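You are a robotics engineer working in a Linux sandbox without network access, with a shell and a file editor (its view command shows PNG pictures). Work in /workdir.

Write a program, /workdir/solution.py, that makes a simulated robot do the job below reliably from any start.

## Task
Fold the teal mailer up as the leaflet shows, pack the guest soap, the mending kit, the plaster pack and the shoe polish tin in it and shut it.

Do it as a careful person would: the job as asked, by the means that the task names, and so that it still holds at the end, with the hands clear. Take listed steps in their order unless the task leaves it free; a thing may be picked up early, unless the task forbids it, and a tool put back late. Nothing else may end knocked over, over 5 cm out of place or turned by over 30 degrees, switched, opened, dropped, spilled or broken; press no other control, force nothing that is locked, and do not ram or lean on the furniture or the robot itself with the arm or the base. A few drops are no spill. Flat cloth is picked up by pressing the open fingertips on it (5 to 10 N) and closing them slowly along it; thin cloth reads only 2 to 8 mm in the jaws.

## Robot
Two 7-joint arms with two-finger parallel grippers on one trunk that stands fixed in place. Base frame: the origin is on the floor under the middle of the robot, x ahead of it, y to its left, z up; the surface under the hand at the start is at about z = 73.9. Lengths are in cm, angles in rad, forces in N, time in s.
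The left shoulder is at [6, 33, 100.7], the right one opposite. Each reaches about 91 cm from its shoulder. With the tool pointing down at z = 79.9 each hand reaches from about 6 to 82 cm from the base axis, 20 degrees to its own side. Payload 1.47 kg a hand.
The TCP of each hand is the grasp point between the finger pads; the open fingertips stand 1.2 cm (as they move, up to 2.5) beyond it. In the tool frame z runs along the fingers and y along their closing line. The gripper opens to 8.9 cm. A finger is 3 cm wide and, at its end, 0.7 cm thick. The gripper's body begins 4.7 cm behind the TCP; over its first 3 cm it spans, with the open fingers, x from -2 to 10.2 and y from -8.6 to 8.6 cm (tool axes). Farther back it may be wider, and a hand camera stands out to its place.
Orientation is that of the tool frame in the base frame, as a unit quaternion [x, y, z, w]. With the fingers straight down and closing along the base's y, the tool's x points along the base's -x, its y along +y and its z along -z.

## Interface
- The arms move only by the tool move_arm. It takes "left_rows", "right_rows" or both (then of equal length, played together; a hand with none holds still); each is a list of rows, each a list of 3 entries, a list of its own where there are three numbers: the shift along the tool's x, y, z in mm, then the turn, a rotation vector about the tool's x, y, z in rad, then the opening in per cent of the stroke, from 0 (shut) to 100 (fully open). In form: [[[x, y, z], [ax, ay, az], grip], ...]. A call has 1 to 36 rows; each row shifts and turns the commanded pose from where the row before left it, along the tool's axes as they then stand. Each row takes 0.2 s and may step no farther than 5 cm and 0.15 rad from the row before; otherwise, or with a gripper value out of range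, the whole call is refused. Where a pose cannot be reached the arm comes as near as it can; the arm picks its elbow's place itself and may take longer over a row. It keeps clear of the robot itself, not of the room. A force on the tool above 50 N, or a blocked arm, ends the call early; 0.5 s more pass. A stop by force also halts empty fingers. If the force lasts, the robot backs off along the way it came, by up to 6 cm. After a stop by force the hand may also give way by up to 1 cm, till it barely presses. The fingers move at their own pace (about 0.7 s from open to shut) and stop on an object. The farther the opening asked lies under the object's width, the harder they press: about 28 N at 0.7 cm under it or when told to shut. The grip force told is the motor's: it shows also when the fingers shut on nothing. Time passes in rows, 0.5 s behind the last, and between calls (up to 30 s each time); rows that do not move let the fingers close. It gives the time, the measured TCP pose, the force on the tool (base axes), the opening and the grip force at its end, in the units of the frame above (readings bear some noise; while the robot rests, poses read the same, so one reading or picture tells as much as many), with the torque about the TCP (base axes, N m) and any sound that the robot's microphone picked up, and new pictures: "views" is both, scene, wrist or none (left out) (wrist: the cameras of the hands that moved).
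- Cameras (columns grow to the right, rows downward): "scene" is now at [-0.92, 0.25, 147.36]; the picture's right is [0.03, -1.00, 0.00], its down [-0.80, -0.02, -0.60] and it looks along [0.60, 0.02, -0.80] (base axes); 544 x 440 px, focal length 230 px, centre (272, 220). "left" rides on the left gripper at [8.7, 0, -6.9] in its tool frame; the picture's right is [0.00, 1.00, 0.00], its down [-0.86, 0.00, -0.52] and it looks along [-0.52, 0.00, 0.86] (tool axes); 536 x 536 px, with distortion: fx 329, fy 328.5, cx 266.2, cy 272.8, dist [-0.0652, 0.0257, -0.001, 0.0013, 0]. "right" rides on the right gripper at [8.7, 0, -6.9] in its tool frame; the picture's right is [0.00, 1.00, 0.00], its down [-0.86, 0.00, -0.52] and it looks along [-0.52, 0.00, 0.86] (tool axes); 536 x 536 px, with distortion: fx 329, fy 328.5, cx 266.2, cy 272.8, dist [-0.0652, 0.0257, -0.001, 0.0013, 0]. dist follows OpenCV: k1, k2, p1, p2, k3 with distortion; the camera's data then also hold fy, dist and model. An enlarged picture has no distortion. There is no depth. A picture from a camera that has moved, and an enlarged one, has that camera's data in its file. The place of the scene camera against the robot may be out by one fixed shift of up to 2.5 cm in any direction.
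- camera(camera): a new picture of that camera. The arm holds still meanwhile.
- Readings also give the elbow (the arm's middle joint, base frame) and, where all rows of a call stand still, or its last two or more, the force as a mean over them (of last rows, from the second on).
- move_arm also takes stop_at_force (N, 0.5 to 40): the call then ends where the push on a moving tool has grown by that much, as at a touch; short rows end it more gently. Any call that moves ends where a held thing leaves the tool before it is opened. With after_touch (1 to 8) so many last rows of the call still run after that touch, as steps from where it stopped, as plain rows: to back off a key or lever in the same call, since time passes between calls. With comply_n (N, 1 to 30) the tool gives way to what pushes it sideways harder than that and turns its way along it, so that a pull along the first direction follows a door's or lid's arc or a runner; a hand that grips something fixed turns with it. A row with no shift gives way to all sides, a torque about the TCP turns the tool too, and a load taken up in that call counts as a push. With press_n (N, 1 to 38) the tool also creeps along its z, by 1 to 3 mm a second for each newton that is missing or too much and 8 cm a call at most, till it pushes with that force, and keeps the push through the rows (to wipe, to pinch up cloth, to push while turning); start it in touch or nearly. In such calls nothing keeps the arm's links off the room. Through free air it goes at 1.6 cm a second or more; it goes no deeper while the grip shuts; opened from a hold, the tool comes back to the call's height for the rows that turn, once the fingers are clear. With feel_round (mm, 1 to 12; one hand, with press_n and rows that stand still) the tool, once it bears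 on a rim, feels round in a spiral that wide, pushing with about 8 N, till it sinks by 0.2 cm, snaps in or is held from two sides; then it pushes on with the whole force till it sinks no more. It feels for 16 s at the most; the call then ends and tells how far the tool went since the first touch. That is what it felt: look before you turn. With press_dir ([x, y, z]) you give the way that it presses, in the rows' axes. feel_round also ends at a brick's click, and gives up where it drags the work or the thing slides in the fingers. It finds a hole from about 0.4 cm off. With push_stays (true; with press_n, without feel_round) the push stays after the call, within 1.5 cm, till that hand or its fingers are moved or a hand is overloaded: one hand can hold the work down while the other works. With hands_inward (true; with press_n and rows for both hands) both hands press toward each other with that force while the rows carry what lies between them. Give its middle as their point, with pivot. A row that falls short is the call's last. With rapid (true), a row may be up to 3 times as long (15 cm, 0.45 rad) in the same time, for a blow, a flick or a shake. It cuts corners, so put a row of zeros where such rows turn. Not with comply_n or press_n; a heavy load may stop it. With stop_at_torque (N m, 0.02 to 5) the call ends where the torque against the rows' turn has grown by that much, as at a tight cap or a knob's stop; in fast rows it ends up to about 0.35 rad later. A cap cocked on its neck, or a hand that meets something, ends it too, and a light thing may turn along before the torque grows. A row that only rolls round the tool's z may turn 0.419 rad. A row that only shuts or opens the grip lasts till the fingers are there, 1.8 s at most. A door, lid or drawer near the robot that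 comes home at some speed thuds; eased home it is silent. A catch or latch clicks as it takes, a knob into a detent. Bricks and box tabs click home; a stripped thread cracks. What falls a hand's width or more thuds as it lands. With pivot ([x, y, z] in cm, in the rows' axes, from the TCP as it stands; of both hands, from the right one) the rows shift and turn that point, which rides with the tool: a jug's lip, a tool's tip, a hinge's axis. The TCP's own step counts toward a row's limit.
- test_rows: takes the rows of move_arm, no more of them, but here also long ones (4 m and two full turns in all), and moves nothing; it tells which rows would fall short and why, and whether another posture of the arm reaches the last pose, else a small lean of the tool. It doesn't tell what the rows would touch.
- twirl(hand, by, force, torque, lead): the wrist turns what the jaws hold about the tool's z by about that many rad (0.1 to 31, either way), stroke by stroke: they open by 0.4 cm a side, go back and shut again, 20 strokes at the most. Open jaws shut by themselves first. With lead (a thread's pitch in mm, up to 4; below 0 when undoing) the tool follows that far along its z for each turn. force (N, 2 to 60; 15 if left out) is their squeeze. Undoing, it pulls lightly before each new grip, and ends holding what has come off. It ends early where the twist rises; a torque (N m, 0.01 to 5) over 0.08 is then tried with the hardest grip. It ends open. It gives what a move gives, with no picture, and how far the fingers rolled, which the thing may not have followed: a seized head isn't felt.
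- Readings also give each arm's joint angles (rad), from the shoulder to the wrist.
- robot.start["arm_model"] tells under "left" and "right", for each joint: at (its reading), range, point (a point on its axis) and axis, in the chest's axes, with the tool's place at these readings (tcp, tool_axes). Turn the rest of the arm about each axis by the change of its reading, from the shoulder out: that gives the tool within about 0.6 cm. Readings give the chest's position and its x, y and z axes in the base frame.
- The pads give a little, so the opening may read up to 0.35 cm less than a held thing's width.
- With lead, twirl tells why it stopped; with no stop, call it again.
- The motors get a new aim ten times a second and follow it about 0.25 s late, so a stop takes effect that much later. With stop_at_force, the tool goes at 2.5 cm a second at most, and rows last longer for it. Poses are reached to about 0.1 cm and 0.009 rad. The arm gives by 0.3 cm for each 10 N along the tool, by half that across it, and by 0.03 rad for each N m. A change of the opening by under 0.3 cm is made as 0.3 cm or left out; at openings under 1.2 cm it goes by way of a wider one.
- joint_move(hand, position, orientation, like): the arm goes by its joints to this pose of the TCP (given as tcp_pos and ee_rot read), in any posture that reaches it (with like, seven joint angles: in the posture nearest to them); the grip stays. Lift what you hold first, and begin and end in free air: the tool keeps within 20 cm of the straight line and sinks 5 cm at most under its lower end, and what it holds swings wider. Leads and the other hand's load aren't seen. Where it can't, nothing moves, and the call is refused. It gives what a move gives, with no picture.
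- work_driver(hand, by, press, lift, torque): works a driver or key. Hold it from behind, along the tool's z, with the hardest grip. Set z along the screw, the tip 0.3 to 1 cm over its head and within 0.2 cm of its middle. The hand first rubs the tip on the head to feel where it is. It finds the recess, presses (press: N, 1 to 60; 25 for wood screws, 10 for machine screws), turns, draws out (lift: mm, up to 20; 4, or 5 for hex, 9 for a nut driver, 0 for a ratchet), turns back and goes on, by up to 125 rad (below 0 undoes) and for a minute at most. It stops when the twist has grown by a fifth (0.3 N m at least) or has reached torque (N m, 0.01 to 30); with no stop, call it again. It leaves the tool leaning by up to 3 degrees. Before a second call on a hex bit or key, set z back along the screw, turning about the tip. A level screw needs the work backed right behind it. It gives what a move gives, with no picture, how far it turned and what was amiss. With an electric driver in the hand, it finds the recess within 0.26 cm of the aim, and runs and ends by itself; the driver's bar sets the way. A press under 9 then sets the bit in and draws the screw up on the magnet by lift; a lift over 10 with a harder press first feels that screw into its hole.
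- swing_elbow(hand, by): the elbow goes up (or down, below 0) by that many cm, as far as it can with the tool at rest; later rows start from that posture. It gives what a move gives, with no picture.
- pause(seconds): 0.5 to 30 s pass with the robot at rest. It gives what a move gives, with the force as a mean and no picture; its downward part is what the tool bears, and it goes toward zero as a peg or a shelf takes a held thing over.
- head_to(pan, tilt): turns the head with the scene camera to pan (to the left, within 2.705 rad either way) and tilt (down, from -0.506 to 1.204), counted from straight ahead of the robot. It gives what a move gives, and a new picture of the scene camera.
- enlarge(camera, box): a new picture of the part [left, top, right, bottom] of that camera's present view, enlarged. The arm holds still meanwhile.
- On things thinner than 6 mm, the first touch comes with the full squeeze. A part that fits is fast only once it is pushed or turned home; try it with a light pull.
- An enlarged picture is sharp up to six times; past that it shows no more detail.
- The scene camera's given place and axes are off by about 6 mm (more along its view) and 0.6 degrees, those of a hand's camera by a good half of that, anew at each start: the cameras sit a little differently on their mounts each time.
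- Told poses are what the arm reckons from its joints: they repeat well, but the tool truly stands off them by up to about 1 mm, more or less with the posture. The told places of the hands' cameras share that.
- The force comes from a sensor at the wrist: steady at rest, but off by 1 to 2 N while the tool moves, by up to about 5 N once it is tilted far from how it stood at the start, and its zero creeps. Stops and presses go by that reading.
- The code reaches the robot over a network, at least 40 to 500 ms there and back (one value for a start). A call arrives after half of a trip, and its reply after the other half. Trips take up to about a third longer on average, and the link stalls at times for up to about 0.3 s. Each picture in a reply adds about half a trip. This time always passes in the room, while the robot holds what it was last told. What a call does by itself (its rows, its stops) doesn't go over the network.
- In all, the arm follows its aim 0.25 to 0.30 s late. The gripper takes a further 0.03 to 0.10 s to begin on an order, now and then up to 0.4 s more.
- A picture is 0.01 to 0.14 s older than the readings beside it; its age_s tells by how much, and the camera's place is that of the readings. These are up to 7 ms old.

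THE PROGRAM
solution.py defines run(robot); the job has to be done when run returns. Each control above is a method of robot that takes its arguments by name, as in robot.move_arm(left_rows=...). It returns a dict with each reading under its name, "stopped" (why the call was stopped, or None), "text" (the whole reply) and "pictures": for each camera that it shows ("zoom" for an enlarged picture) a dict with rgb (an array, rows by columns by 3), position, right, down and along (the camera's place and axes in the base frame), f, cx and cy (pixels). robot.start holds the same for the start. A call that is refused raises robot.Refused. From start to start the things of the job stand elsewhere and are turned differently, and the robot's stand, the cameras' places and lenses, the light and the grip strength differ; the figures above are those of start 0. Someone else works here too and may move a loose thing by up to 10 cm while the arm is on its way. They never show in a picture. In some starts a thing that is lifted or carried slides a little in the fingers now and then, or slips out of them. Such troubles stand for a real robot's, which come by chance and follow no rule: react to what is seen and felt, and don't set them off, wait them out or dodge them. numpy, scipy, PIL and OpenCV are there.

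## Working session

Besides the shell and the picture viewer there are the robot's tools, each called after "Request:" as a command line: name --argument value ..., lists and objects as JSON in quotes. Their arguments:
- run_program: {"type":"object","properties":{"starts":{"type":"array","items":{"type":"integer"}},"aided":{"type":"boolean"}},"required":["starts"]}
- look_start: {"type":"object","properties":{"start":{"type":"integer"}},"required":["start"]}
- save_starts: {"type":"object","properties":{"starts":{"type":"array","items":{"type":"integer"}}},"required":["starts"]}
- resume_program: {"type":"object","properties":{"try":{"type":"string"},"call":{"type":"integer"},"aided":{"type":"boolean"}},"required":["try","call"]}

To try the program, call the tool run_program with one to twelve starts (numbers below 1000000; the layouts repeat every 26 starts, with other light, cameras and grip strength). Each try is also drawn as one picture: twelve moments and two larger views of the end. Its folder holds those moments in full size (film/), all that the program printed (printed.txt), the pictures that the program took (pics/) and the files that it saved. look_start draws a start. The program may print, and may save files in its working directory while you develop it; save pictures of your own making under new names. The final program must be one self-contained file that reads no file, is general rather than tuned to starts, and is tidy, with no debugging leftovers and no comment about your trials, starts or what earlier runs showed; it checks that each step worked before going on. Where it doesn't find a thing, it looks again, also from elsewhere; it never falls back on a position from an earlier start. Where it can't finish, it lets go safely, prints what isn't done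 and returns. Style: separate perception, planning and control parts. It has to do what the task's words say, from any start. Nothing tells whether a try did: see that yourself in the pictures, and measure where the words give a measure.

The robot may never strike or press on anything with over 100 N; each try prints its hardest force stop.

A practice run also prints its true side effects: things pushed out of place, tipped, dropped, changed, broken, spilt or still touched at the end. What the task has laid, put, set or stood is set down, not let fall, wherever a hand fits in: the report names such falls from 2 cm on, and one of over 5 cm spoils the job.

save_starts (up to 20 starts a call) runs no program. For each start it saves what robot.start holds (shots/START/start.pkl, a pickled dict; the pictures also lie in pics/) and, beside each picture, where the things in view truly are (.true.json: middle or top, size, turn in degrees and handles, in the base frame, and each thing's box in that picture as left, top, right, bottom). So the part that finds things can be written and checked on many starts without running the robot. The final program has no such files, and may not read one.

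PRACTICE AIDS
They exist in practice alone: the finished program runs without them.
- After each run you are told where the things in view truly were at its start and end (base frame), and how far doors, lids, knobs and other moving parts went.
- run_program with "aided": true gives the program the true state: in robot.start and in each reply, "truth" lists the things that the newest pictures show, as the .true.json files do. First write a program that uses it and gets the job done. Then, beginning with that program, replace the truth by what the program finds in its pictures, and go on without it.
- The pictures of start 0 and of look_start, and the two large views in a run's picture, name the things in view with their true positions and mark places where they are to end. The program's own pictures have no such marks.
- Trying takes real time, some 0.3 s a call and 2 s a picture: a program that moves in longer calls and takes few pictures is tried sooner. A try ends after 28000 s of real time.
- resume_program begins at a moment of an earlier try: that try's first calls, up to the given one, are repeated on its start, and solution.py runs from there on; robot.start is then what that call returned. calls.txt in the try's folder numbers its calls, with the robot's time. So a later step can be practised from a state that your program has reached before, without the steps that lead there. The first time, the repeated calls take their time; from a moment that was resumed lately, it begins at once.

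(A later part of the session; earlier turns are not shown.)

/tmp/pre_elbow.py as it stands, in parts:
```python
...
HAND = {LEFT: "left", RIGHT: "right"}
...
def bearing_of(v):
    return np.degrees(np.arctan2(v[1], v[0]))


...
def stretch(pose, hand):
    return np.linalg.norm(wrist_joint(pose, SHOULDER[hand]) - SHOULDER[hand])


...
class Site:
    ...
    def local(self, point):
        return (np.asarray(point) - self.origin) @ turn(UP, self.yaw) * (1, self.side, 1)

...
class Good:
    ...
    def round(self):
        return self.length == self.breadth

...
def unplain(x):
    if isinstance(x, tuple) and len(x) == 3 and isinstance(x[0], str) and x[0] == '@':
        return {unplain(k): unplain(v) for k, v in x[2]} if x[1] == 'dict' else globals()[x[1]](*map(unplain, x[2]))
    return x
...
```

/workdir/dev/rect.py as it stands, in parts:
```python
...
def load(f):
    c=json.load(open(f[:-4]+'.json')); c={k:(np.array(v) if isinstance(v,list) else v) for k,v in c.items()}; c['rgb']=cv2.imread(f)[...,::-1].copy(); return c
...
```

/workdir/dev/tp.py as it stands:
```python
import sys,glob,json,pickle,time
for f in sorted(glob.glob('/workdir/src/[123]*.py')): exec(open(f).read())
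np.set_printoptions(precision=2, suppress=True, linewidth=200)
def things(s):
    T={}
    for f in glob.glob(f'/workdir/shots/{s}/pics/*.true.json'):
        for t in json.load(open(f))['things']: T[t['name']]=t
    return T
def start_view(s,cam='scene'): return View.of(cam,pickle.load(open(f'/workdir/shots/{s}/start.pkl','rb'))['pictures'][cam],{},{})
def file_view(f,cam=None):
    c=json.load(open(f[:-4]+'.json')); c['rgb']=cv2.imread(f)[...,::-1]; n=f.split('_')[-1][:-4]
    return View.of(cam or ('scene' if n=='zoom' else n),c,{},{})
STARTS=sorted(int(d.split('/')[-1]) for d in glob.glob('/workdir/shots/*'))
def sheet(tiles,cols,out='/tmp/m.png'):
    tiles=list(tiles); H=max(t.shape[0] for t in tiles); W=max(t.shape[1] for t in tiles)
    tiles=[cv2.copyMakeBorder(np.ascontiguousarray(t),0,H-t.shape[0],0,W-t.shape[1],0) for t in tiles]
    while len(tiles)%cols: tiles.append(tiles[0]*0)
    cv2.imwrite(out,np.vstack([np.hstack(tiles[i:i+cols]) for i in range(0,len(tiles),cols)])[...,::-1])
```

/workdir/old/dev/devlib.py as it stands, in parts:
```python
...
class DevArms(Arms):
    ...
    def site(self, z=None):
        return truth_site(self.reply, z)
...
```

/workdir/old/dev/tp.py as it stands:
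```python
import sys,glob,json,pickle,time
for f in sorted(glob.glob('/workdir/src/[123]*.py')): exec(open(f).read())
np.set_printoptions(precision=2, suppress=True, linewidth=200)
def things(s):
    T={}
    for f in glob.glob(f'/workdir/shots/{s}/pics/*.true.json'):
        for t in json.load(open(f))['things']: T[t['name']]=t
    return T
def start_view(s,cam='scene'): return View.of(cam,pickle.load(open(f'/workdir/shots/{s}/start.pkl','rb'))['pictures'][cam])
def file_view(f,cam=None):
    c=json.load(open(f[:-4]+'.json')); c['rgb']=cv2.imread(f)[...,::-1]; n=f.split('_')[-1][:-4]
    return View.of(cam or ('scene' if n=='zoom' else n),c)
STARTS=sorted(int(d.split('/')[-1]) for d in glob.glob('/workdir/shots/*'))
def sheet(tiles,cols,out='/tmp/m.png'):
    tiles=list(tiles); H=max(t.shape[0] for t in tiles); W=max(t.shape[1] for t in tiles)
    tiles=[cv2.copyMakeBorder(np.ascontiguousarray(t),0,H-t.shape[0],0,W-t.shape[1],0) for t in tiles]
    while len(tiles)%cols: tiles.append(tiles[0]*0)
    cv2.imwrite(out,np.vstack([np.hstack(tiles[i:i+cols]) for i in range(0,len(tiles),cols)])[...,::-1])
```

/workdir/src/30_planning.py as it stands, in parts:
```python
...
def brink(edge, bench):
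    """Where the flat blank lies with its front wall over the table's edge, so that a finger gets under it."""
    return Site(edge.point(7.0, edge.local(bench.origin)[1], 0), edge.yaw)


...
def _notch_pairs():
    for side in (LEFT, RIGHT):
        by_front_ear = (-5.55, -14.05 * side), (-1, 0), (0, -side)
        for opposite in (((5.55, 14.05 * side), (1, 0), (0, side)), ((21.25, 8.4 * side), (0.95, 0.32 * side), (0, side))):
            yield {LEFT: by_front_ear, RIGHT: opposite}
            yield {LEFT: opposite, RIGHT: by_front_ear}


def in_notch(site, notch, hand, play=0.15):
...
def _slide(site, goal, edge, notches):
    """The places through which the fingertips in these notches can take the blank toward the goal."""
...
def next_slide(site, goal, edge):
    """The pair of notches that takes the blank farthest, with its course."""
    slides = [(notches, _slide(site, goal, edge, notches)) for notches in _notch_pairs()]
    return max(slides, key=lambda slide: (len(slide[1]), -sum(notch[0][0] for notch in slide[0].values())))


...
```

```bash
cd /workdir && sed -n 74,90p runs/048_start23/trace.txt | cut -c1-330; echo; dev/t 048_start25 1 | tail -25
```

```text
61 s1 fit1 m1.00 d0.2,0.2,-1  0.1s
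62 s1 move _slide_blank:1560 t126 lF-2,-2,6w0.00 rF2,2,4w0.00 M[48.6,0.0,73.8]y3t0   ## [-0.3,0.5,0.6,2.1,-0.5,0.6,1.8][52.4,16.42,76.32]g18 [-1.6,-0.3,2.1,2.6,0.6,0.5,1.1][40.62,-17.49,76.04]g20 ## gu[51.3,36.1,74.5]y-76t0 me[66.8,29.1,74.5]y-70t0 pl[66.2,-27.6,74.5]y-46t0 sh[51.0,-34.5,74.5]y109t0
63 s1 move _slide_blank:1563 t127 lF0,0,1w0.00 rF1,0,0w0.00 M[48.6,0.1,73.8]y3t0   ## [-0.4,0.3,0.7,2.1,-0.3,0.8,1.7][52.6,16.66,84.16]g20 [-0.8,-0.3,1.3,2.5,0.4,0.7,1.2][40.46,-17.65,83.84]g20 ## gu[51.3,36.1,74.5]y-76t0 me[66.8,29.1,74.5]y-70t0 pl[66.2,-27.6,74.5]y-46t0 sh[51.0,-34.5,74.5]y109t0
64 s1 move rest:1488 t130 lF0,0,0w0.00 rF0,0,0w0.00 M[48.6,0.1,73.8]y3t0   ## [-0.8,-0.1,0.6,2.1,0.0,1.1,-0.9][50.49,44.15,98.11]g20 [-0.8,-0.0,0.5,2.0,0.0,1.1,-0.9][50.69,-44.14,98.03]g20 ## gu[51.3,36.1,74.5]y-76t0 me[66.8,29.1,74.5]y-70t0 pl[66.2,-27.6,74.5]y-46t0 sh[51.0,-34.5,74.5]y109t0
65 s1 enla _sight_mailer:1465 t0 M[48.6,0.1,73.8]y3t0   ## gu[51.3,36.1,74.5]y-76t0 me[66.8,29.1,74.5]y-70t0 pl[66.2,-27.6,74.5]y-46t0 sh[51.0,-34.5,74.5]y109t0
65 s1 fit1 m1.00 d0.1,0.1,-1  0.1s
66 s1 move _slide_blank:1557 t135 lF0,0,0w0.00 rF0,0,0w0.00 M[48.6,0.1,73.8]y3t0   ## [-0.3,0.6,0.6,2.0,-0.5,0.7,1.8][55.67,17.02,77.09]g20 [-0.6,0.3,1.0,2.5,-0.5,0.5,1.9][41.86,-16.62,76.75]g20 ## gu[51.3,36.1,74.5]y-76t0 me[66.8,29.1,74.5]y-70t0 pl[66.2,-27.6,74.5]y-46t0 sh[51.0,-34.5,74.5]y109t0
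67 s1 move _slide_blank:1558 t136 lF0,0,0w0.00 rF-4,-2,10w0.00 M[48.6,0.1,73.8]y3t0   ## [-0.2,0.6,0.6,2.0,-0.5,0.7,1.8][55.64,16.96,76.08]g20 [-0.6,0.3,0.9,2.5,-0.6,0.5,1.9][41.88,-16.7,76.13]g21 ## gu[51.3,36.1,74.5]y-76t0 me[66.8,29.1,74.5]y-70t0 pl[66.2,-27.6,74.5]y-46t0 sh[51.0,-34.5,74.5]y109t0
68 s1 enla _sight_mailer:1465 t0 M[48.6,0.1,73.8]y3t0   ## gu[51.3,36.1,74.5]y-76t0 me[66.8,29.1,74.5]y-70t0 pl[66.2,-27.6,74.5]y-46t0 sh[51.0,-34.5,74.5]y109t0
68 s1 fit1 m1.00 d0.1,0.1,-1  0.1s
69 s1 move _slide_blank:1560 t138 lF0,-1,0w0.00 rF-2,-1,5w0.00 M[48.5,0.0,73.8]y3t0  stopped in row 3 (right hand): the force on the tool passed its limit at 73 N (the readings are from after the stop); the commanded pose is now the measured one ## [-0.2,0.6,0.6,2.0,-0.5,0.7,1.8][55.16,16.48,76.08]g19 [-0.5,0.3,0.9,2.5,-0.6,0.5,
70 s1 move _release:1631 t140 lF0,0,0w1.20 rF0,0,1w0.00 M[48.5,-0.1,73.8]y3t0   ## [-0.3,0.5,0.6,2.0,-0.4,0.7,1.8][55.17,16.54,78.13]g0 [-0.5,0.3,0.9,2.5,-0.6,0.5,1.9][42.32,-16.29,76.1]g20 ## gu[51.3,36.1,74.5]y-76t0 me[66.8,29.1,74.5]y-70t0 pl[66.2,-27.6,74.5]y-46t0 sh[51.0,-34.5,74.5]y109t0
71 s1 move _release:1634 t141 lF0,0,0w1.20 rF0,0,0w0.00 M[48.5,-0.1,73.8]y3t0   ## [-0.3,0.4,0.7,2.0,-0.3,0.9,1.7][55.16,16.55,85.11]g0 [-0.5,0.3,0.9,2.5,-0.6,0.5,1.9][42.33,-16.28,76.1]g20 ## gu[51.3,36.1,74.5]y-76t0 me[66.8,29.1,74.5]y-70t0 pl[66.2,-27.6,74.5]y-46t0 sh[51.0,-34.5,74.5]y109t0
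72 s1 move _withdraw:1496 t143 lF0,0,0w1.20 rF0,0,0w0.00 M[48.5,-0.1,73.8]y3t0   ## [-0.5,0.2,0.7,2.1,-0.2,0.9,1.4][55.25,26.94,89.11]g0 [-0.5,0.3,0.9,2.5,-0.6,0.5,1.9][42.32,-16.28,76.1]g20 ## gu[51.3,36.1,74.5]y-76t0 me[66.8,29.1,74.5]y-70t0 pl[66.2,-27.6,74.5]y-46t0 sh[51.0,-34.5,74.5]y109t0
73 s1 move _release:1631 t145 lF0,0,0w1.20 rF0,0,0w1.20 M[48.6,0.2,73.8]y3t0   ## [-0.5,0.2,0.7,2.1,-0.2,0.9,1.4][55.26,26.93,89.11]g0 [-0.6,0.3,1.0,2.5,-0.4,0.6,1.9][42.26,-16.35,78.21]g0 ## gu[51.3,36.1,74.5]y-76t0 me[66.8,29.1,74.5]y-70t0 pl[66.2,-27.6,74.5]y-46t0 sh[51.0,-34.5,74.5]y109t0
74 s1 move _release:1634 t146 lF0,0,0w1.20 rF0,0,0w1.20 M[48.6,0.2,73.8]y3t0   ## [-0.5,0.2,0.7,2.1,-0.2,0.9,1.4][55.19,26.87,89.09]g0 [-0.8,-0.1,1.2,2.5,0.2,0.7,1.4][42.38,-16.27,85.11]g0 ## gu[51.3,36.1,74.5]y-76t0 me[66.8,29.1,74.5]y-70t0 pl[66.2,-27.6,74.5]y-46t0 sh[51.0,-34.5,74.5]y109t0
75 s1 move _withdraw:1496 t147 lF0,0,0w1.20 rF0,0,0w1.20 M[48.6,0.2,73.8]y3t0   ## [-0.5,0.2,0.7,2.1,-0.2,0.9,1.4][55.19,26.89,89.09]g0 [-0.7,-0.4,0.9,2.5,0.3,0.9,1.0][42.31,-26.99,89.14]g0 ## gu[51.3,36.1,74.5]y-76t0 me[66.8,29.1,74.5]y-70t0 pl[66.2,-27.6,74.5]y-46t0 sh[51.0,-34.5,74.5]y109t0

30  _set_down:625 rw4.76 M[45.7,0.7,74.6]y17t0  
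31  _release:631 rw6.44 M[45.7,0.7,74.6]y17t0  
32  _release:634 rw6.44 M[45.7,0.7,74.6]y17t0  
33  rest:488 M[45.7,0.7,74.6]y17t0  
34 1 m1.00 d0.0,0.1,0  0.2s
35  _slide_blank:557 M[45.7,0.7,74.6]y17t0  
36  _slide_blank:558 lF-3,2,8w0.00 rF0,0,3w0.00 M[45.7,0.7,74.6]y17t0  
37 1 m0.99 d0.0,0.2,0  0.1s
38  _slide_blank:560 lF-4,-2,9w0.00 rF0,2,8w0.00 M[42.5,0.3,74.6]y5t0  
39  _slide_blank:563 M[42.5,0.3,74.6]y5t0  
40  rest:488 M[42.5,0.3,74.6]y5t0  
41  rest:492 M[42.5,0.3,74.6]y5t0  
42 1 m1.00 d-0.1,0.1,0  0.1s
43  _slide_blank:557 M[42.5,0.3,74.6]y5t0  
44  _slide_blank:558 rF-2,-1,7w0.00 M[42.5,0.3,74.6]y5t0  
45 1 m1.00 d-0.0,0.1,0  0.1s
46  _slide_blank:560 rF2,2,4w0.00 M[41.7,0.2,74.6]y3t0  
47  _slide_blank:563 M[41.7,0.2,74.6]y3t0  
48  rest:488 M[41.7,0.2,74.6]y3t0  
49  rest:492 M[41.7,0.2,74.6]y3t0  
50 1 m1.00 d0.0,0.1,0  0.1s
51 1 m1.00 d0.0,0.1,0  0.1s
52 1 m1.00 d0.0,0.1,0  0.1s
53 1 m1.00 d0.0,0.1,0  0.1s
54 1 m1.00 d0.0,0.1,0  0.1s
```

```bash
cd /workdir && cat > /tmp/a.py <<'E'
exec(open('/workdir/dev/pics.py').read())
st,pics=pickle.load(open('runs/048_start25/dev.pkl','rb'))
print(st.keys() if hasattr(st,'keys') else len(st))
job=unplain(st[1][2])['job']
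print(job['edge'],job['bench'],job['mailer'])
edge=job['edge']; goal=brink(edge,job['bench']); print(goal)
m=unplain(pics[-1]['mailer']); print(m, goal.local(m.site.origin), edge.local(m.site.origin))
for n in _notch_pairs():
    tips=[in_notch(m.site,n[h],h).tip for h in HAND]
    print(len(_slide(m.site,goal,edge,n)), edge.local(tips)[:,0], [stretch(in_notch(m.site,n[h],h),h) for h in HAND], bearing_of(tips[0]-tips[1]))
n,c=next_slide(job['mailer'].site,goal,edge); print(n,len(c),c[-1])
E
python3 /tmp/a.py
```

```text
dict_keys([0, 1])
Site(origin=array([33.44,  2.31, 74.39]), yaw=1, side=1) Site(origin=array([49.  ,  0.  , 74.39]), yaw=0.0, side=1) Mailer(site=Site(origin=array([45.71,  0.84, 74.39]), yaw=np.float64(17.279421389338356), side=1), folds={})
Site(origin=array([40.49, -0.15, 74.39]), yaw=1, side=1)
Mailer(site=Site(origin=array([41.72,  0.31, 74.39]), yaw=np.float64(3.257680768168814), side=1), folds={}) [1.25 0.44 0.  ] [ 8.25 -2.14  0.  ]
0 [ 1.54 14.86] [np.float64(49.145745395360905), np.float64(56.13695221444423)] -111.74213582354734
1 [14.59  1.89] [np.float64(37.32771245900828), np.float64(26.647639861146057)] 69.47233752647587
0 [ 1.54 29.72] [np.float64(49.145745395360905), np.float64(59.804785733782694)] -135.43844450478494
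1 [30.23  1.89] [np.float64(53.71320829304827), np.float64(26.647639861146057)] 44.77578880425999
1 [ 0.52 15.72] [np.float64(25.106019631692813), np.float64(39.418624897382074)] 117.08524753109286
0 [16.13  0.34] [np.float64(56.13207060429319), np.float64(48.15827979464061)] -61.73422940825372
1 [ 0.52 30.98] [np.float64(25.106019631692813), np.float64(54.331814890844626)] 141.84773472955496
0 [30.62  0.34] [np.float64(58.924039555085045), np.float64(48.15827979464061)] -38.032396244730634
{1: ((5.55, 14.05), (1, 0), (0, 1)), -1: ((-5.55, -14.05), (-1, 0), (0, -1))} 5 Site(origin=array([41.5 ,  0.05, 74.39]), yaw=np.float64(4.255884277867674), side=1)
```

```bash
cd /workdir && dev/t 048_start23 1 | tail -52; cat > /tmp/a.py <<'E'
exec(open('/workdir/dev/pics.py').read())
st,pics=pickle.load(open('runs/048_start23/dev.pkl','rb'))
job=unplain(st[1][2])['job']
print(job['edge'],job['bench'],job['mailer'])
edge=job['edge']; goal=brink(edge,job['bench']); print(goal)
for p in pics:
    if p['call']>30 and p['call']<90:
        m=unplain(p['mailer']); n,c=next_slide(m.site,goal,edge)
        print(p['call'],m.site.origin,round(m.site.yaw,1), goal.local(m.site.origin), len(c), [n[h][0] for h in HAND], c and (c[-1].origin,round(c[-1].yaw,1)), c and edge.local([in_notch(c[0],n[h],h,.9).tip for h in HAND])[:,0],c and edge.local([in_notch(c[-1],n[h],h).tip for h in HAND])[:,0])
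E
python3 /tmp/a.py
```

```text
34  _reach_for:604 lw8.64 M[54.7,-4.7,73.8]y-11t0  
36  _pick:615 lw8.64 M[54.7,-4.7,73.8]y-11t0  
37  _pick:616 lw8.64 M[54.7,-4.7,73.8]y-11t0  
38  _pick:617 lw6.19 M[54.7,-4.7,73.8]y-11t0  
39  _set_aside:584 lw6.19 M[54.7,-4.7,73.8]y-11t0  
40  _set_down:625 lw6.19 M[54.7,-4.7,73.8]y-11t0  
41  _release:631 lw7.81 M[54.7,-4.7,73.8]y-11t0  
42  _release:634 lw7.81 M[54.7,-4.7,73.8]y-11t0  
43  rest:488 M[54.7,-4.7,73.8]y-11t0  
44 1 m1.00 d0.1,0.1,-0  0.1s
45  _slide_blank:557 M[54.7,-4.7,73.8]y-11t0  
46  _slide_blank:558 rF-1,0,3w0.00 M[54.7,-4.7,73.8]y-11t0  
47 1 m1.00 d0.1,0.1,-0  0.1s
48  _slide_blank:560 lF-1,-1,4w0.00 rF1,2,3w0.00 M[52.0,-1.7,73.8]y-7t0  
49  _slide_blank:563 M[52.0,-1.7,73.8]y-7t0  
50  rest:488 M[52.0,-1.7,73.8]y-7t0  
51 1 m1.00 d0.1,0.1,-0  0.1s
52  _slide_blank:557 M[52.0,-1.7,73.8]y-7t0  
53  _slide_blank:558 rF-1,0,2w0.00 M[52.0,-1.7,73.8]y-7t0  
54 1 m1.00 d0.1,0.1,-0  0.1s
55  _slide_blank:560 lF-2,-2,6w0.00 rF1,1,3w0.00 M[49.7,-0.4,73.8]y0t0  
56  _slide_blank:563 M[49.7,-0.4,73.8]y0t0  
57  rest:488 M[49.7,-0.4,73.8]y0t0  
58 1 m1.00 d0.2,0.2,-1  0.1s
59  _slide_blank:557 M[49.7,-0.4,73.8]y0t0  
60  _slide_blank:558 rF-3,-1,6w0.00 M[49.7,-0.4,73.8]y0t0  
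61 1 m1.00 d0.2,0.2,-1  0.1s
62  _slide_blank:560 lF-2,-2,6w0.00 rF2,2,4w0.00 M[48.6,0.0,73.8]y3t0  
63  _slide_blank:563 M[48.6,0.1,73.8]y3t0  
64  rest:488 M[48.6,0.1,73.8]y3t0  
65 1 m1.00 d0.1,0.1,-1  0.1s
66  _slide_blank:557 M[48.6,0.1,73.8]y3t0  
67  _slide_blank:558 rF-4,-2,10w0.00 M[48.6,0.1,73.8]y3t0  
68 1 m1.00 d0.1,0.1,-1  0.1s
69  _slide_blank:560 rF-2,-1,5w0.00 M[48.5,0.0,73.8]y3t0  stopped in row 3 (right hand): the force on the tool passed its limit at 73 N (the readings are from afte
70  _release:631 lw1.20 M[48.5,-0.1,73.8]y3t0  
71  _release:634 lw1.20 M[48.5,-0.1,73.8]y3t0  
72  _withdraw:496 lw1.20 M[48.5,-0.1,73.8]y3t0  
73  _release:631 lw1.20 rw1.20 M[48.6,0.2,73.8]y3t0  
74  _release:634 lw1.20 rw1.20 M[48.6,0.2,73.8]y3t0  
75  _withdraw:496 lw1.20 rw1.20 M[48.6,0.2,73.8]y3t0  
76  rest:488 M[48.6,0.2,73.8]y3t0  
77  rest:492 M[48.6,0.2,73.8]y3t0  
78 1 m1.00 d0.2,0.1,-1  0.1s
79  _slide_blank:557 M[48.6,0.2,73.8]y3t0  
80  _slide_blank:558 M[48.6,0.2,73.8]y3t0  
81 1 m1.00 d0.2,0.1,-1  0.1s
82  _slide_blank:560 rF1,1,2w0.00 M[46.9,-0.9,73.8]y6t0  
83  _slide_blank:563 M[46.9,-1.0,73.8]y6t0  
84  rest:488 M[46.9,-1.0,73.8]y6t0  
85  rest:492 M[46.9,-1.0,73.8]y6t0  
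86 1 m1.00 d0.1,0.2,-0  0.1s
Site(origin=array([39.99, -7.55, 73.75]), yaw=5, side=1) Site(origin=array([52.  ,  0.  , 73.75]), yaw=0.0, side=1) Mailer(site=Site(origin=array([54.78, -4.57, 73.75]), yaw=np.float64(-11.251952779877211), side=1), folds={})
Site(origin=array([46.4 , -0.49, 73.75]), yaw=5, side=1)
35 [54.78 -4.57 73.75] -11.3 [ 7.99 -4.8   0.  ] 8 [(5.55, 14.05), (-5.55, -14.05)] (array([46.4 , -0.49, 73.75]), np.float64(5.0)) [26.73  2.86] [13.98  0.14]
44 [54.78 -4.57 73.75] -11.3 [ 7.99 -4.8   0.  ] 8 [(5.55, 14.05), (-5.55, -14.05)] (array([46.4 , -0.49, 73.75]), np.float64(5.0)) [26.73  2.86] [13.98  0.14]
47 [54.78 -4.57 73.75] -11.2 [ 7.99 -4.8   0.  ] 8 [(5.55, 14.05), (-5.55, -14.05)] (array([46.4 , -0.49, 73.75]), np.float64(5.0)) [26.73  2.86] [13.98  0.14]
51 [46.4  -0.49 73.75] 5.0 [-0. -0.  0.] 2 [(5.55, 14.05), (-5.55, -14.05)] (array([46.4 , -0.49, 73.75]), np.float64(5.0)) [14.73 -0.61] [13.98  0.14]
54 [52.09 -1.58 73.75] -7.4 [ 5.57 -1.58  0.  ] 5 [(5.55, 14.05), (-5.55, -14.05)] (array([46.4 , -0.49, 73.75]), np.float64(5.0)) [23.41  1.4 ] [13.98  0.14]
58 [46.4  -0.49 73.75] 5.0 [0. 0. 0.] 2 [(5.55, 14.05), (-5.55, -14.05)] (array([46.4 , -0.49, 73.75]), np.float64(5.0)) [14.73 -0.61] [13.98  0.14]
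61 [49.85 -0.24 73.75] -0.6 [ 3.46 -0.06  0.  ] 4 [(5.55, 14.05), (-5.55, -14.05)] (array([46.4 , -0.49, 73.75]), np.float64(5.0)) [19.63  1.18] [13.98  0.14]
65 [46.4  -0.49 73.75] 5.0 [0. 0. 0.] 2 [(5.55, 14.05), (-5.55, -14.05)] (array([46.4 , -0.49, 73.75]), np.float64(5.0)) [14.73 -0.61] [13.98  0.14]
68 [48.74  0.17 73.75] 2.2 [2.38 0.46 0.  ] 3 [(5.55, 14.05), (-5.55, -14.05)] (array([46.4 , -0.49, 73.75]), np.float64(5.0)) [17.82  0.93] [13.98  0.14]
78 [48.74  0.17 73.75] 2.2 [2.38 0.46 0.  ] 3 [(5.55, 14.05), (-5.55, -14.05)] (array([46.4 , -0.49, 73.75]), np.float64(5.0)) [17.82  0.93] [13.98  0.14]
81 [48.78  0.28 73.75] 2.0 [2.43 0.56 0.  ] 3 [(5.55, 14.05), (-5.55, -14.05)] (array([46.4 , -0.49, 73.75]), np.float64(5.0)) [17.92  0.92] [13.98  0.14]
86 [46.4  -0.49 73.75] 5.0 [-0. -0.  0.] 2 [(5.55, 14.05), (-5.55, -14.05)] (array([46.4 , -0.49, 73.75]), np.float64(5.0)) [14.73 -0.61] [13.98  0.14]
```

```bash
cd /workdir && grep -E "^(45|46|48|52|53|55|59|60|62|66|67|69|79|80|82) s1 move" runs/048_start23/trace.txt | awk -F' ## ' '{print substr($1,1,90), $2}'; ls runs/048_start23/ ; grep -n "" runs/048_start23/calls.txt | sed -n 68,72p | cut -c1-400; cat dev/devlib.py | head -80
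```

```text
45 s1 move _slide_blank:1557 t91 lF0,0,1w0.00 rF0,0,0w0.00 M[54.7,-4.7,73.8]y-11t0   [-0.1,0.9,0.6,1.5,-0.6,0.9,1.8][65.08,10.19,77.22]g19 [-1.6,-0.5,2.0,2.4,0.8,0.7,1.0][44.0,-19.36,76.9]g20
46 s1 move _slide_blank:1558 t93 lF0,0,0w0.00 rF-1,0,3w0.00 M[54.7,-4.7,73.8]y-11t0   [-0.1,0.9,0.6,1.5,-0.6,0.9,1.8][65.06,10.15,76.27]g19 [-1.6,-0.5,2.0,2.4,0.8,0.6,0.9][43.98,-19.36,76.03]g20
48 s1 move _slide_blank:1560 t97 lF-1,-1,4w0.00 rF1,2,3w0.00 M[52.0,-1.7,73.8]y-7t0   [-0.3,0.5,0.7,2.1,-0.5,0.7,1.9][52.46,16.64,76.33]g19 [-1.4,-0.4,2.0,2.5,0.8,0.6,0.9][40.33,-17.54,76.04]g20
52 s1 move _slide_blank:1557 t108 lF0,0,0w0.00 rF0,0,0w0.00 M[52.0,-1.7,73.8]y-7t0   [-0.2,0.7,0.6,1.7,-0.5,0.8,1.8][61.55,13.82,77.13]g19 [-1.5,-0.4,2.0,2.5,0.7,0.6,1.1][42.29,-17.04,76.86]g20
53 s1 move _slide_blank:1558 t109 lF0,0,0w0.00 rF-1,0,2w0.00 M[52.0,-1.7,73.8]y-7t0   [-0.2,0.8,0.6,1.7,-0.5,0.8,1.8][61.5,13.81,76.18]g19 [-1.6,-0.4,2.1,2.5,0.7,0.6,1.0][42.36,-17.06,76.03]g20
55 s1 move _slide_blank:1560 t112 lF-2,-2,6w0.00 rF1,1,3w0.00 M[49.7,-0.4,73.8]y0t0   [-0.3,0.5,0.6,2.1,-0.5,0.7,1.8][52.44,16.52,76.32]g19 [-1.5,-0.4,2.0,2.6,0.7,0.5,1.0][40.45,-17.63,76.03]g20
59 s1 move _slide_blank:1557 t121 lF0,0,0w0.00 rF0,0,0w0.00 M[49.7,-0.4,73.8]y0t0   [-0.2,0.6,0.6,1.9,-0.5,0.7,1.8][57.51,16.19,77.11]g19 [-1.6,-0.3,2.1,2.5,0.6,0.5,1.1][42.12,-16.73,76.82]g20
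60 s1 move _slide_blank:1558 t123 lF0,0,0w0.00 rF-3,-1,6w0.00 M[49.7,-0.4,73.8]y0t0   [-0.2,0.6,0.6,1.9,-0.5,0.7,1.8][57.5,16.24,76.07]g19 [-1.7,-0.4,2.1,2.5,0.6,0.5,1.1][42.14,-16.75,76.03]g20
62 s1 move _slide_blank:1560 t126 lF-2,-2,6w0.00 rF2,2,4w0.00 M[48.6,0.0,73.8]y3t0   [-0.3,0.5,0.6,2.1,-0.5,0.6,1.8][52.4,16.42,76.32]g18 [-1.6,-0.3,2.1,2.6,0.6,0.5,1.1][40.62,-17.49,76.04]g20
66 s1 move _slide_blank:1557 t135 lF0,0,0w0.00 rF0,0,0w0.00 M[48.6,0.1,73.8]y3t0   [-0.3,0.6,0.6,2.0,-0.5,0.7,1.8][55.67,17.02,77.09]g20 [-0.6,0.3,1.0,2.5,-0.5,0.5,1.9][41.86,-16.62,76.75]g20
67 s1 move _slide_blank:1558 t136 lF0,0,0w0.00 rF-4,-2,10w0.00 M[48.6,0.1,73.8]y3t0   [-0.2,0.6,0.6,2.0,-0.5,0.7,1.8][55.64,16.96,76.08]g20 [-0.6,0.3,0.9,2.5,-0.6,0.5,1.9][41.88,-16.7,76.13]g21
69 s1 move _slide_blank:1560 t138 lF0,-1,0w0.00 rF-2,-1,5w0.00 M[48.5,0.0,73.8]y3t0  stopp [-0.2,0.6,0.6,2.0,-0.5,0.7,1.8][55.16,16.48,76.08]g19 [-0.5,0.3,0.9,2.5,-0.6,0.5,1.9][42.31,-16.27,76.1]g20
79 s1 move _slide_blank:1557 t157 lF0,0,0w0.00 rF0,0,0w0.00 M[48.6,0.2,73.8]y3t0   [-0.2,0.5,0.5,2.0,-0.4,0.7,1.8][55.9,17.08,77.06]g20 [-1.5,-0.4,2.0,2.5,0.6,0.6,1.1][41.69,-16.45,77.23]g20
80 s1 move _slide_blank:1558 t160 lF0,0,0w0.00 rF0,0,0w0.00 M[48.6,0.2,73.8]y3t0   [-0.2,0.6,0.5,2.0,-0.4,0.7,1.8][55.89,17.15,76.05]g20 [-1.6,-0.4,2.1,2.5,0.7,0.6,1.0][41.6,-16.44,76.16]g21
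82 s1 move _slide_blank:1560 t162 lF0,0,0w0.00 rF1,1,2w0.00 M[46.9,-0.9,73.8]y6t0   [-0.2,0.5,0.5,2.1,-0.4,0.6,1.8][52.72,16.64,76.09]g20 [-1.5,-0.3,2.0,2.6,0.7,0.5,1.0][40.19,-17.48,76.3]g20
calls.txt
dev.pkl
film
film.png
pics
printed.txt
solution.py
trace.txt
68:68 136.7 s enlarge
69:69 138.0 s move_arm
70:70 139.8 s move_arm
71:71 140.9 s move_arm
72:72 143.0 s move_arm


# ---------------- dev only ----------------
import time as _time, os as _os, pickle as _pickle
np.set_printoptions(precision=1, suppress=True, linewidth=200)
OFFLINE = False
_NAMES = {'front wall': 'front', 'back wall': 'back', 'lid': 'lid', 'tuck flap': 'tuck'}
_SHORT = {'front': 'F', 'back': 'B', 'lid': 'LID', 'tuck': 'TUCK', 'floor': 'FL'}
for _s, _n in ((LEFT, 'left'), (RIGHT, 'right')):
    for _a, _b, _c in (('inner wall', 'inner', 'IN'), ('wall top', 'top', 'TOP'), ('outer wall', 'outer', 'OUT'), ('front ear', 'front ear', 'FE'), ('back ear', 'back ear', 'BE'), ('lid wing', 'wing', 'W')):
        _NAMES[_n + ' ' + _a] = (_b, _s); _SHORT[_b, _s] = _n[0] + _c
def truth_folds(r):
    return {_NAMES[t['name'][12:]]: t['now'] for t in r.get('truth') or [] if 'now' in t and t['name'][12:] in _NAMES}
def fold_str(f):
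    return ' '.join(sorted(f"{_SHORT[k]}={v:.0f}" for k, v in f.items() if abs(v) >= 1.5))
def truth_thing(r, name):
    return next((t for t in r.get('truth') or [] if t['name'] == name), None)
def truth_line(r):
    m = truth_thing(r, 'teal mailer')
    return (f"M{m['centre']}y{m['yaw'] + 90:.0f}t{m['tilt']} ".replace(', ', ',') if m else '') + fold_str(truth_folds(r))
def truth_site(r, z=None):
    m = truth_thing(r, 'teal mailer')
    return Site(vec(m['centre'][0], m['centre'][1], m['foot_top_z'][0] if z is None else z), wrap(m['yaw'] + 90))
def extra_text(r):
    return [l[:300].replace("out of reach, approached as far as the arm can","OOR").replace("the force on the tool changed by as much as was asked","TOUCH") for l in r['text'].split('\n') if not l.startswith(('time_s', 'left_', 'right_', 'chest', 'head', 'stops so far', 'left joints', 'right joints'))]
import sys as _sys, base64 as _b64, zlib as _zlib, traceback as _tb, dataclasses as _dc
def plain(x):
    if _dc.is_dataclass(x): return ('@', type(x).__name__, [plain(getattr(x, f.name)) for f in _dc.fields(x)])
    if isinstance(x, dict): return ('@', 'dict', [(plain(k), plain(v)) for k, v in x.items()])
    return x
def unplain(x):
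    if isinstance(x, tuple) and len(x) == 3 and isinstance(x[0], str) and x[0] == '@':
        return {unplain(k): unplain(v) for k, v in x[2]} if x[1] == 'dict' else globals()[x[1]](*map(unplain, x[2]))
    return x
class Spy:
    """counts calls, writes trace.txt and the data of each picture"""
    def __init__(s, robot): s.r = robot; s.start = robot.start; s.Refused = robot.Refused; s.n = 0; s.out = open('trace.txt', 'w'); s.pics = []; s.job = None; s.step = 0; s.last = robot.start; s.known = {}
    def __getattr__(s, name):
        def call(**k):
            where = [f'{f.name}:{f.lineno}' for f in _tb.extract_stack() if hasattr(Job, f.name)]
            r = getattr(s.r, name)(**k); s.n += 1; s.last = r; s.known.update(truth_folds(r))
            line = f"{s.n} s{s.step} {name[:4]} {where[-1] if where else ''} t{r.get('time_s', 0):.0f} "
            if 'left_force' in r and name not in ('camera', 'enlarge'):
                line += ' '.join(f"{n[0]}F{','.join(f'{x:.0f}' for x in r[n + '_force'])}w{r[n + '_gripper_width']:.2f}" for n in ('left', 'right')).replace('-0,', '0,').replace('-0w', '0w') + ' '
            line += truth_line(r) + ' ' + ' '.join(extra_text(r) if name not in ('camera', 'enlarge') else [])
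            if 'left_force' in r: line += ' ## ' + ' '.join(str(np.round(r[n + '_joint angles'], 1).tolist()) + str(r[n + '_tcp_pos']) + f"g{r[n + '_grip_force']:.0f}" for n in ('left', 'right')).replace(', ', ',')
            line += ' ## ' + ' '.join(f"{g.name[:2]}{t['centre']}y{t['yaw']:.0f}t{t['tilt']}".replace(', ', ',') for g in GOODS for t in [truth_thing(r, g.name)] if t)
            s.out.write(line + '\n'); s.out.flush()
            for cam, p in (r.get('pictures') or {}).items():
                j = s.job
                s.pics.append(dict(call=s.n, step=s.step, where=where, camera='scene' if cam == 'zoom' else cam, hands=plain({h: j.arms.measured(h) for h in HAND}), elbows={h: j.arms.elbow(h) for h in HAND}, errors=dict(j.eyes.errors), wood=dict(j.eyes.wood), mailer=plain(j.mailer), truth=r.get('truth'), known=dict(s.known)))
            return r
        return call
def job_state(job):
    return plain({'job': {k: v for k, v in vars(job).items() if k not in ('arms', 'eyes')}, 'eyes': {'errors': job.eyes.errors, 'wood': job.eyes.wood}})
RESUME = None; LAST = 99; AFTER = None
def run(robot):
    global SPY
    SPY = spy = Spy(robot); job = spy.job = Job(spy); first = 0; states = {}
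    if RESUME:
        first, spy.n, st = _pickle.loads(_zlib.decompress(_b64.b64decode(RESUME))); st = unplain(st)
        vars(job).update(st['job']); vars(job.eyes).update(st['eyes']); job.eyes.scene()
    try:
        for i, (name, step, *sts) in enumerate(steps_of(job)):
            if i < first: continue
            spy.step = i; states[i] = (i, spy.n, job_state(job))
            if i > LAST: break
            ok = job.attempt(step, *sts) if hasattr(job, 'attempt') else step() or True
            m = job.mailer
            if m: spy.out.write(f"== {i} {name}: {m.site.origin[:2]} y{m.site.yaw:.1f} {fold_str({k: v for k, v in m.folds.items() if v != 90 and v != 88})} | {truth_line(spy.last)}\n")
            if AFTER: AFTER(job, i)
            if not ok: print('GAVE UP', i, name); break
        else: print('finished')
    except Setback as e: print('SETBACK', spy.step, e)
    finally: _pickle.dump((states, spy.pics), open('dev.pkl', 'wb')); spy.out.flush()
_fit_mailer = fit_mailer; SPY = None
def fit_mailer(views, guess, creases=()):
    t = _time.time(); m, match = _fit_mailer(views, guess, creases)
    if SPY and (match > 0.8 or not creases):
        t0 = truth_thing(SPY.last, 'teal mailer')
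```

```bash
cd /workdir && for d in runs/04[3-8]_start*; do echo -n "$(basename $d): "; grep -E "s1 move _slide_blank" $d/trace.txt | awk '{print $6,$7,$8}' | sed -E 's/w0.00//g; s/t0//; s/,7[0-9]\.[0-9]\]/]/' | awk 'NR%4==2||NR%4==3' | tr '\n' '|'; echo; done
```

```text
043_start11: lF-1,0,2 rF0,0,0 M[60.4,8.3]y-30|lF-2,-1,3 rF2,3,5 M[54.3,0.0]y5|
043_start13: lF1,-1,2 rF-3,-2,9 M[58.5,-2.8]y-72|lF1,-2,3 rF-4,3,8 M[50.8,0.1]y-8|
043_start3: lF0,0,0 rF-1,0,2 M[55.9,-7.3]y2|lF-1,-1,5 rF2,1,3 M[48.7,0.2]y-9|lF-1,0,1 rF0,0,1 M[48.7,0.2]y-9|lF0,0,0 rF2,1,3 M[46.6,0.5]y-5|
043_start4: lF-1,1,3 rF-1,0,5 M[59.0,8.1]y230|lF0,1,1 rF-6,0,8 M[54.4,6.1]y-76|lF0,0,0 rF-2,-1,6 M[54.4,6.1]y-76|lF0,1,0 rF-2,1,3 M[47.3,2.7]y-27|lF0,1,1 rF-1,0,5 M[47.3,2.7]y-27|lF-1,1,3 rF-3,2,6 M[45.3,-0.3]y2|
043_start6: lF-2,0,6 rF-1,-2,6 M[51.9,0.7]y18|lF-3,-1,5 rF3,2,6 M[48.7,0.1]y1|
044_start3: lF0,0,0 rF0,0,0 M[55.9,-7.2]y2|lF0,0,0 rF0,0,0 M[48.9,-1.9]y3|lF-1,1,3 rF0,0,0 M[48.9,-1.9]y3|lF-1,-1,3 rF0,0,0 M[46.7,0.2]y-3|
044_start4: lF-1,0,2 rF0,0,2 M[59.0,8.1]y230|lF0,1,1 rF-2,0,2 M[54.5,6.5]y-74|lF0,0,1 rF-1,0,2 M[54.5,6.5]y-74|lF0,1,1 rF0,0,0 M[54.5,6.4]y-74|lF0,1,0 rF0,0,0 M[45.8,-0.3]y2|
045_start17: lF-1,0,3 rF-2,0,3 M[54.8,12.8]y16|lF-1,-2,2 rF1,1,3 M[50.7,0.1]y5|
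045_start20: lF1,0,2 rF0,1,1 M[50.7,6.5]y-79|lF2,2,4 rF-3,-1,4 M[41.7,0.4]y-5|
045_start3: lF0,0,0 rF-1,-1,2 M[55.9,-7.3]y2|lF0,0,-1 rF2,1,4 M[46.8,0.4]y-4|
045_start7: lF1,0,2 rF-2,0,5 M[50.7,-9.6]y0|lF-3,-2,8 rF2,1,4 M[44.8,0.2]y-5|
046_start10: lF0,0,2 rF-2,0,5 M[49.5,-8.6]y-17|lF-3,-1,5 rF2,2,5 M[44.5,0.4]y-7|
046_start12: lF0,0,0 rF-3,-1,7 M[58.1,2.7]y-11|lF-1,-3,7 rF2,3,6 M[54.4,2.0]y-3|lF0,0,2 rF0,0,0 M[54.4,2.1]y-3|lF-1,-1,4 rF0,0,0 M[52.0,0.0]y7|
046_start14: lF-2,0,3 rF-2,-1,5 M[54.3,11.4]y-20|lF-3,-2,5 rF2,3,5 M[45.5,0.1]y0|
046_start21: lF-2,0,5 rF-1,0,3 M[55.9,-9.3]y164|lF-4,-1,7 rF4,3,8 M[49.9,-8.9]y99|lF0,0,0 rF-1,0,3 M[49.9,-8.9]y99|lF-3,-3,9 rF1,2,4 M[40.5,1.4]y13|lF0,0,0 rF0,1,0 M[40.5,1.4]y13|lF-2,0,2 rF0,0,0 M[40.8,-0.2]y3|
046_start46: lF-1,0,3 rF-3,0,7 M[50.7,6.5]y-79|lF5,3,10 rF-5,0,10 M[41.5,0.2]y-5|lF0,0,0 rF0,1,0 M[41.2,-0.2]y-1|lF-1,1,4 rF0,0,2 M[41.2,-0.2]y-1|
046_start8: lF-1,1,4 rF-1,-1,3 M[43.4,10.9]y9|lF-2,-1,4 rF1,2,3 M[42.3,-0.4]y6|
047_start1: lF-1,0,2 rF0,0,0 M[59.8,0.7]y-23|lF0,-2,3 rF0,0,0 M[51.3,0.0]y0|
047_start15: lF0,0,2 rF0,0,0 M[55.6,-8.4]y-22|lF-2,0,5 rF2,2,4 M[50.1,-0.2]y3|
047_start16: lF-1,1,4 rF0,0,2 M[59.4,0.3]y4|lF-3,-2,7 rF2,1,3 M[48.1,0.3]y-1|
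047_start18: lF0,0,1 rF-2,0,7 M[54.2,-5.6]y-26|lF-2,0,5 rF2,2,4 M[46.4,0.6]y-7|
047_start19: lF0,1,2 rF0,0,2 M[55.3,1.6]y-20|lF-2,-1,4 rF0,1,3 M[46.8,-0.3]y5|
047_start21: lF-1,-1,3 rF-1,0,4 M[55.9,-9.3]y164|lF-1,-1,3 rF2,3,5 M[49.8,-9.0]y102|lF-1,0,2 rF0,0,1 M[49.8,-9.0]y102|lF-4,-2,10 rF1,3,5 M[50.8,-10.3]y50|lF0,0,0 rF-1,0,3 M[50.8,-10.3]y50|lF-3,-1,5 rF0,1,1 M[40.8,-1.3]y6|
047_start8: lF-1,0,4 rF0,0,0 M[43.4,10.9]y9|lF-1,-1,3 rF1,2,5 M[42.6,-1.4]y7|
047_start9: lF0,0,0 rF-1,-1,3 M[44.7,-31.4]y-21|lF0,0,0 rF-1,2,4 M[53.7,-13.0]y-38|
048_start22: lF-3,0,8 rF0,0,0 M[51.5,0.4]y105|lF-6,4,10 rF2,0,7 M[46.8,-3.3]y49|lF0,0,0 rF0,0,0 M[44.2,-6.0]y24|lF-2,1,5 rF-2,0,5 M[44.2,-6.0]y24|
048_start23: lF0,0,0 rF-1,0,3 M[54.7,-4.7]y-11|lF-1,-1,4 rF1,2,3 M[52.0,-1.7]y-7|lF0,0,0 rF-1,0,2 M[52.0,-1.7]y-7|lF-2,-2,6 rF1,1,3 M[49.7,-0.4]y0|lF0,0,0 rF-3,-1,6 M[49.7,-0.4]y0|lF-2,-2,6 rF2,2,4 M[48.6,0.0]y3|lF0,0,0 rF-4,-2,10 M[48.6,0.1]y3|lF0,-1,0 rF-2,-1,5 M[48.5,0.0]y3|lF0,0,0 rF1,1,2 M[46.9,-0.9]y6|lF0,0,0 rF0,0,0 M[46.9,-1.0]y6|
048_start25: lF-3,2,8 rF0,0,3 M[45.7,0.7]y17|lF-4,-2,9 rF0,2,8 M[42.5,0.3]y5|lF0,0,0 rF-2,-1,7 M[42.5,0.3]y5|lF0,0,0 rF2,2,4 M[41.7,0.2]y3|
048_start27: lF0,0,1 rF-2,-1,5 M[59.8,0.6]y-23|lF-1,0,3 rF2,2,4 M[51.4,0.0]y1|
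048_start28: lF0,0,2 rF-2,0,5 M[66.5,-2.9]y189|lF3,-2,7 rF-4,0,6 M[60.8,-3.6]y250t1|lF-2,2,5 rF1,0,2 M[60.8,-3.6]y250|lF0,0,0 rF-2,0,3 M[62.4,-1.7]y-74|lF-2,1,4 rF-2,-1,5 M[62.4,-1.7]y-74|lF4,2,7 rF-4,-3,8 M[54.0,-0.1]y-6|
048_start30: lF-1,0,3 rF0,0,0 M[59.0,8.0]y230|lF0,0,0 rF0,0,1 M[54.5,6.2]y-75|lF0,0,1 rF0,0,0 M[54.5,6.2]y-75|lF1,-2,4 rF-2,2,7 M[46.6,-2.0]y-6|lF-1,0,2 rF0,0,0 M[46.7,-2.0]y-6|lF1,-1,2 rF-2,1,5 M[47.1,-1.5]y-3|lF-1,1,3 rF0,0,0 M[47.1,-1.6]y-3|lF-1,-1,3 rF0,0,0 M[46.2,-0.4]y3|
048_start42: lF-1,1,3 rF-2,0,5 M[59.5,0.3]y4|lF-3,1,5 rF2,2,6 M[47.5,0.1]y-3|
048_start50: lF-1,0,3 rF-2,0,4 M[62.6,4.4]y164|lF0,1,0 rF1,-3,7 M[52.8,-1.0]y87|lF0,0,0 rF0,0,0 M[53.8,-0.5]y74|lF-1,0,3 rF-2,-1,6 M[53.8,-0.5]y74|lF0,0,-1 rF1,1,0 M[44.7,-0.2]y3|
```

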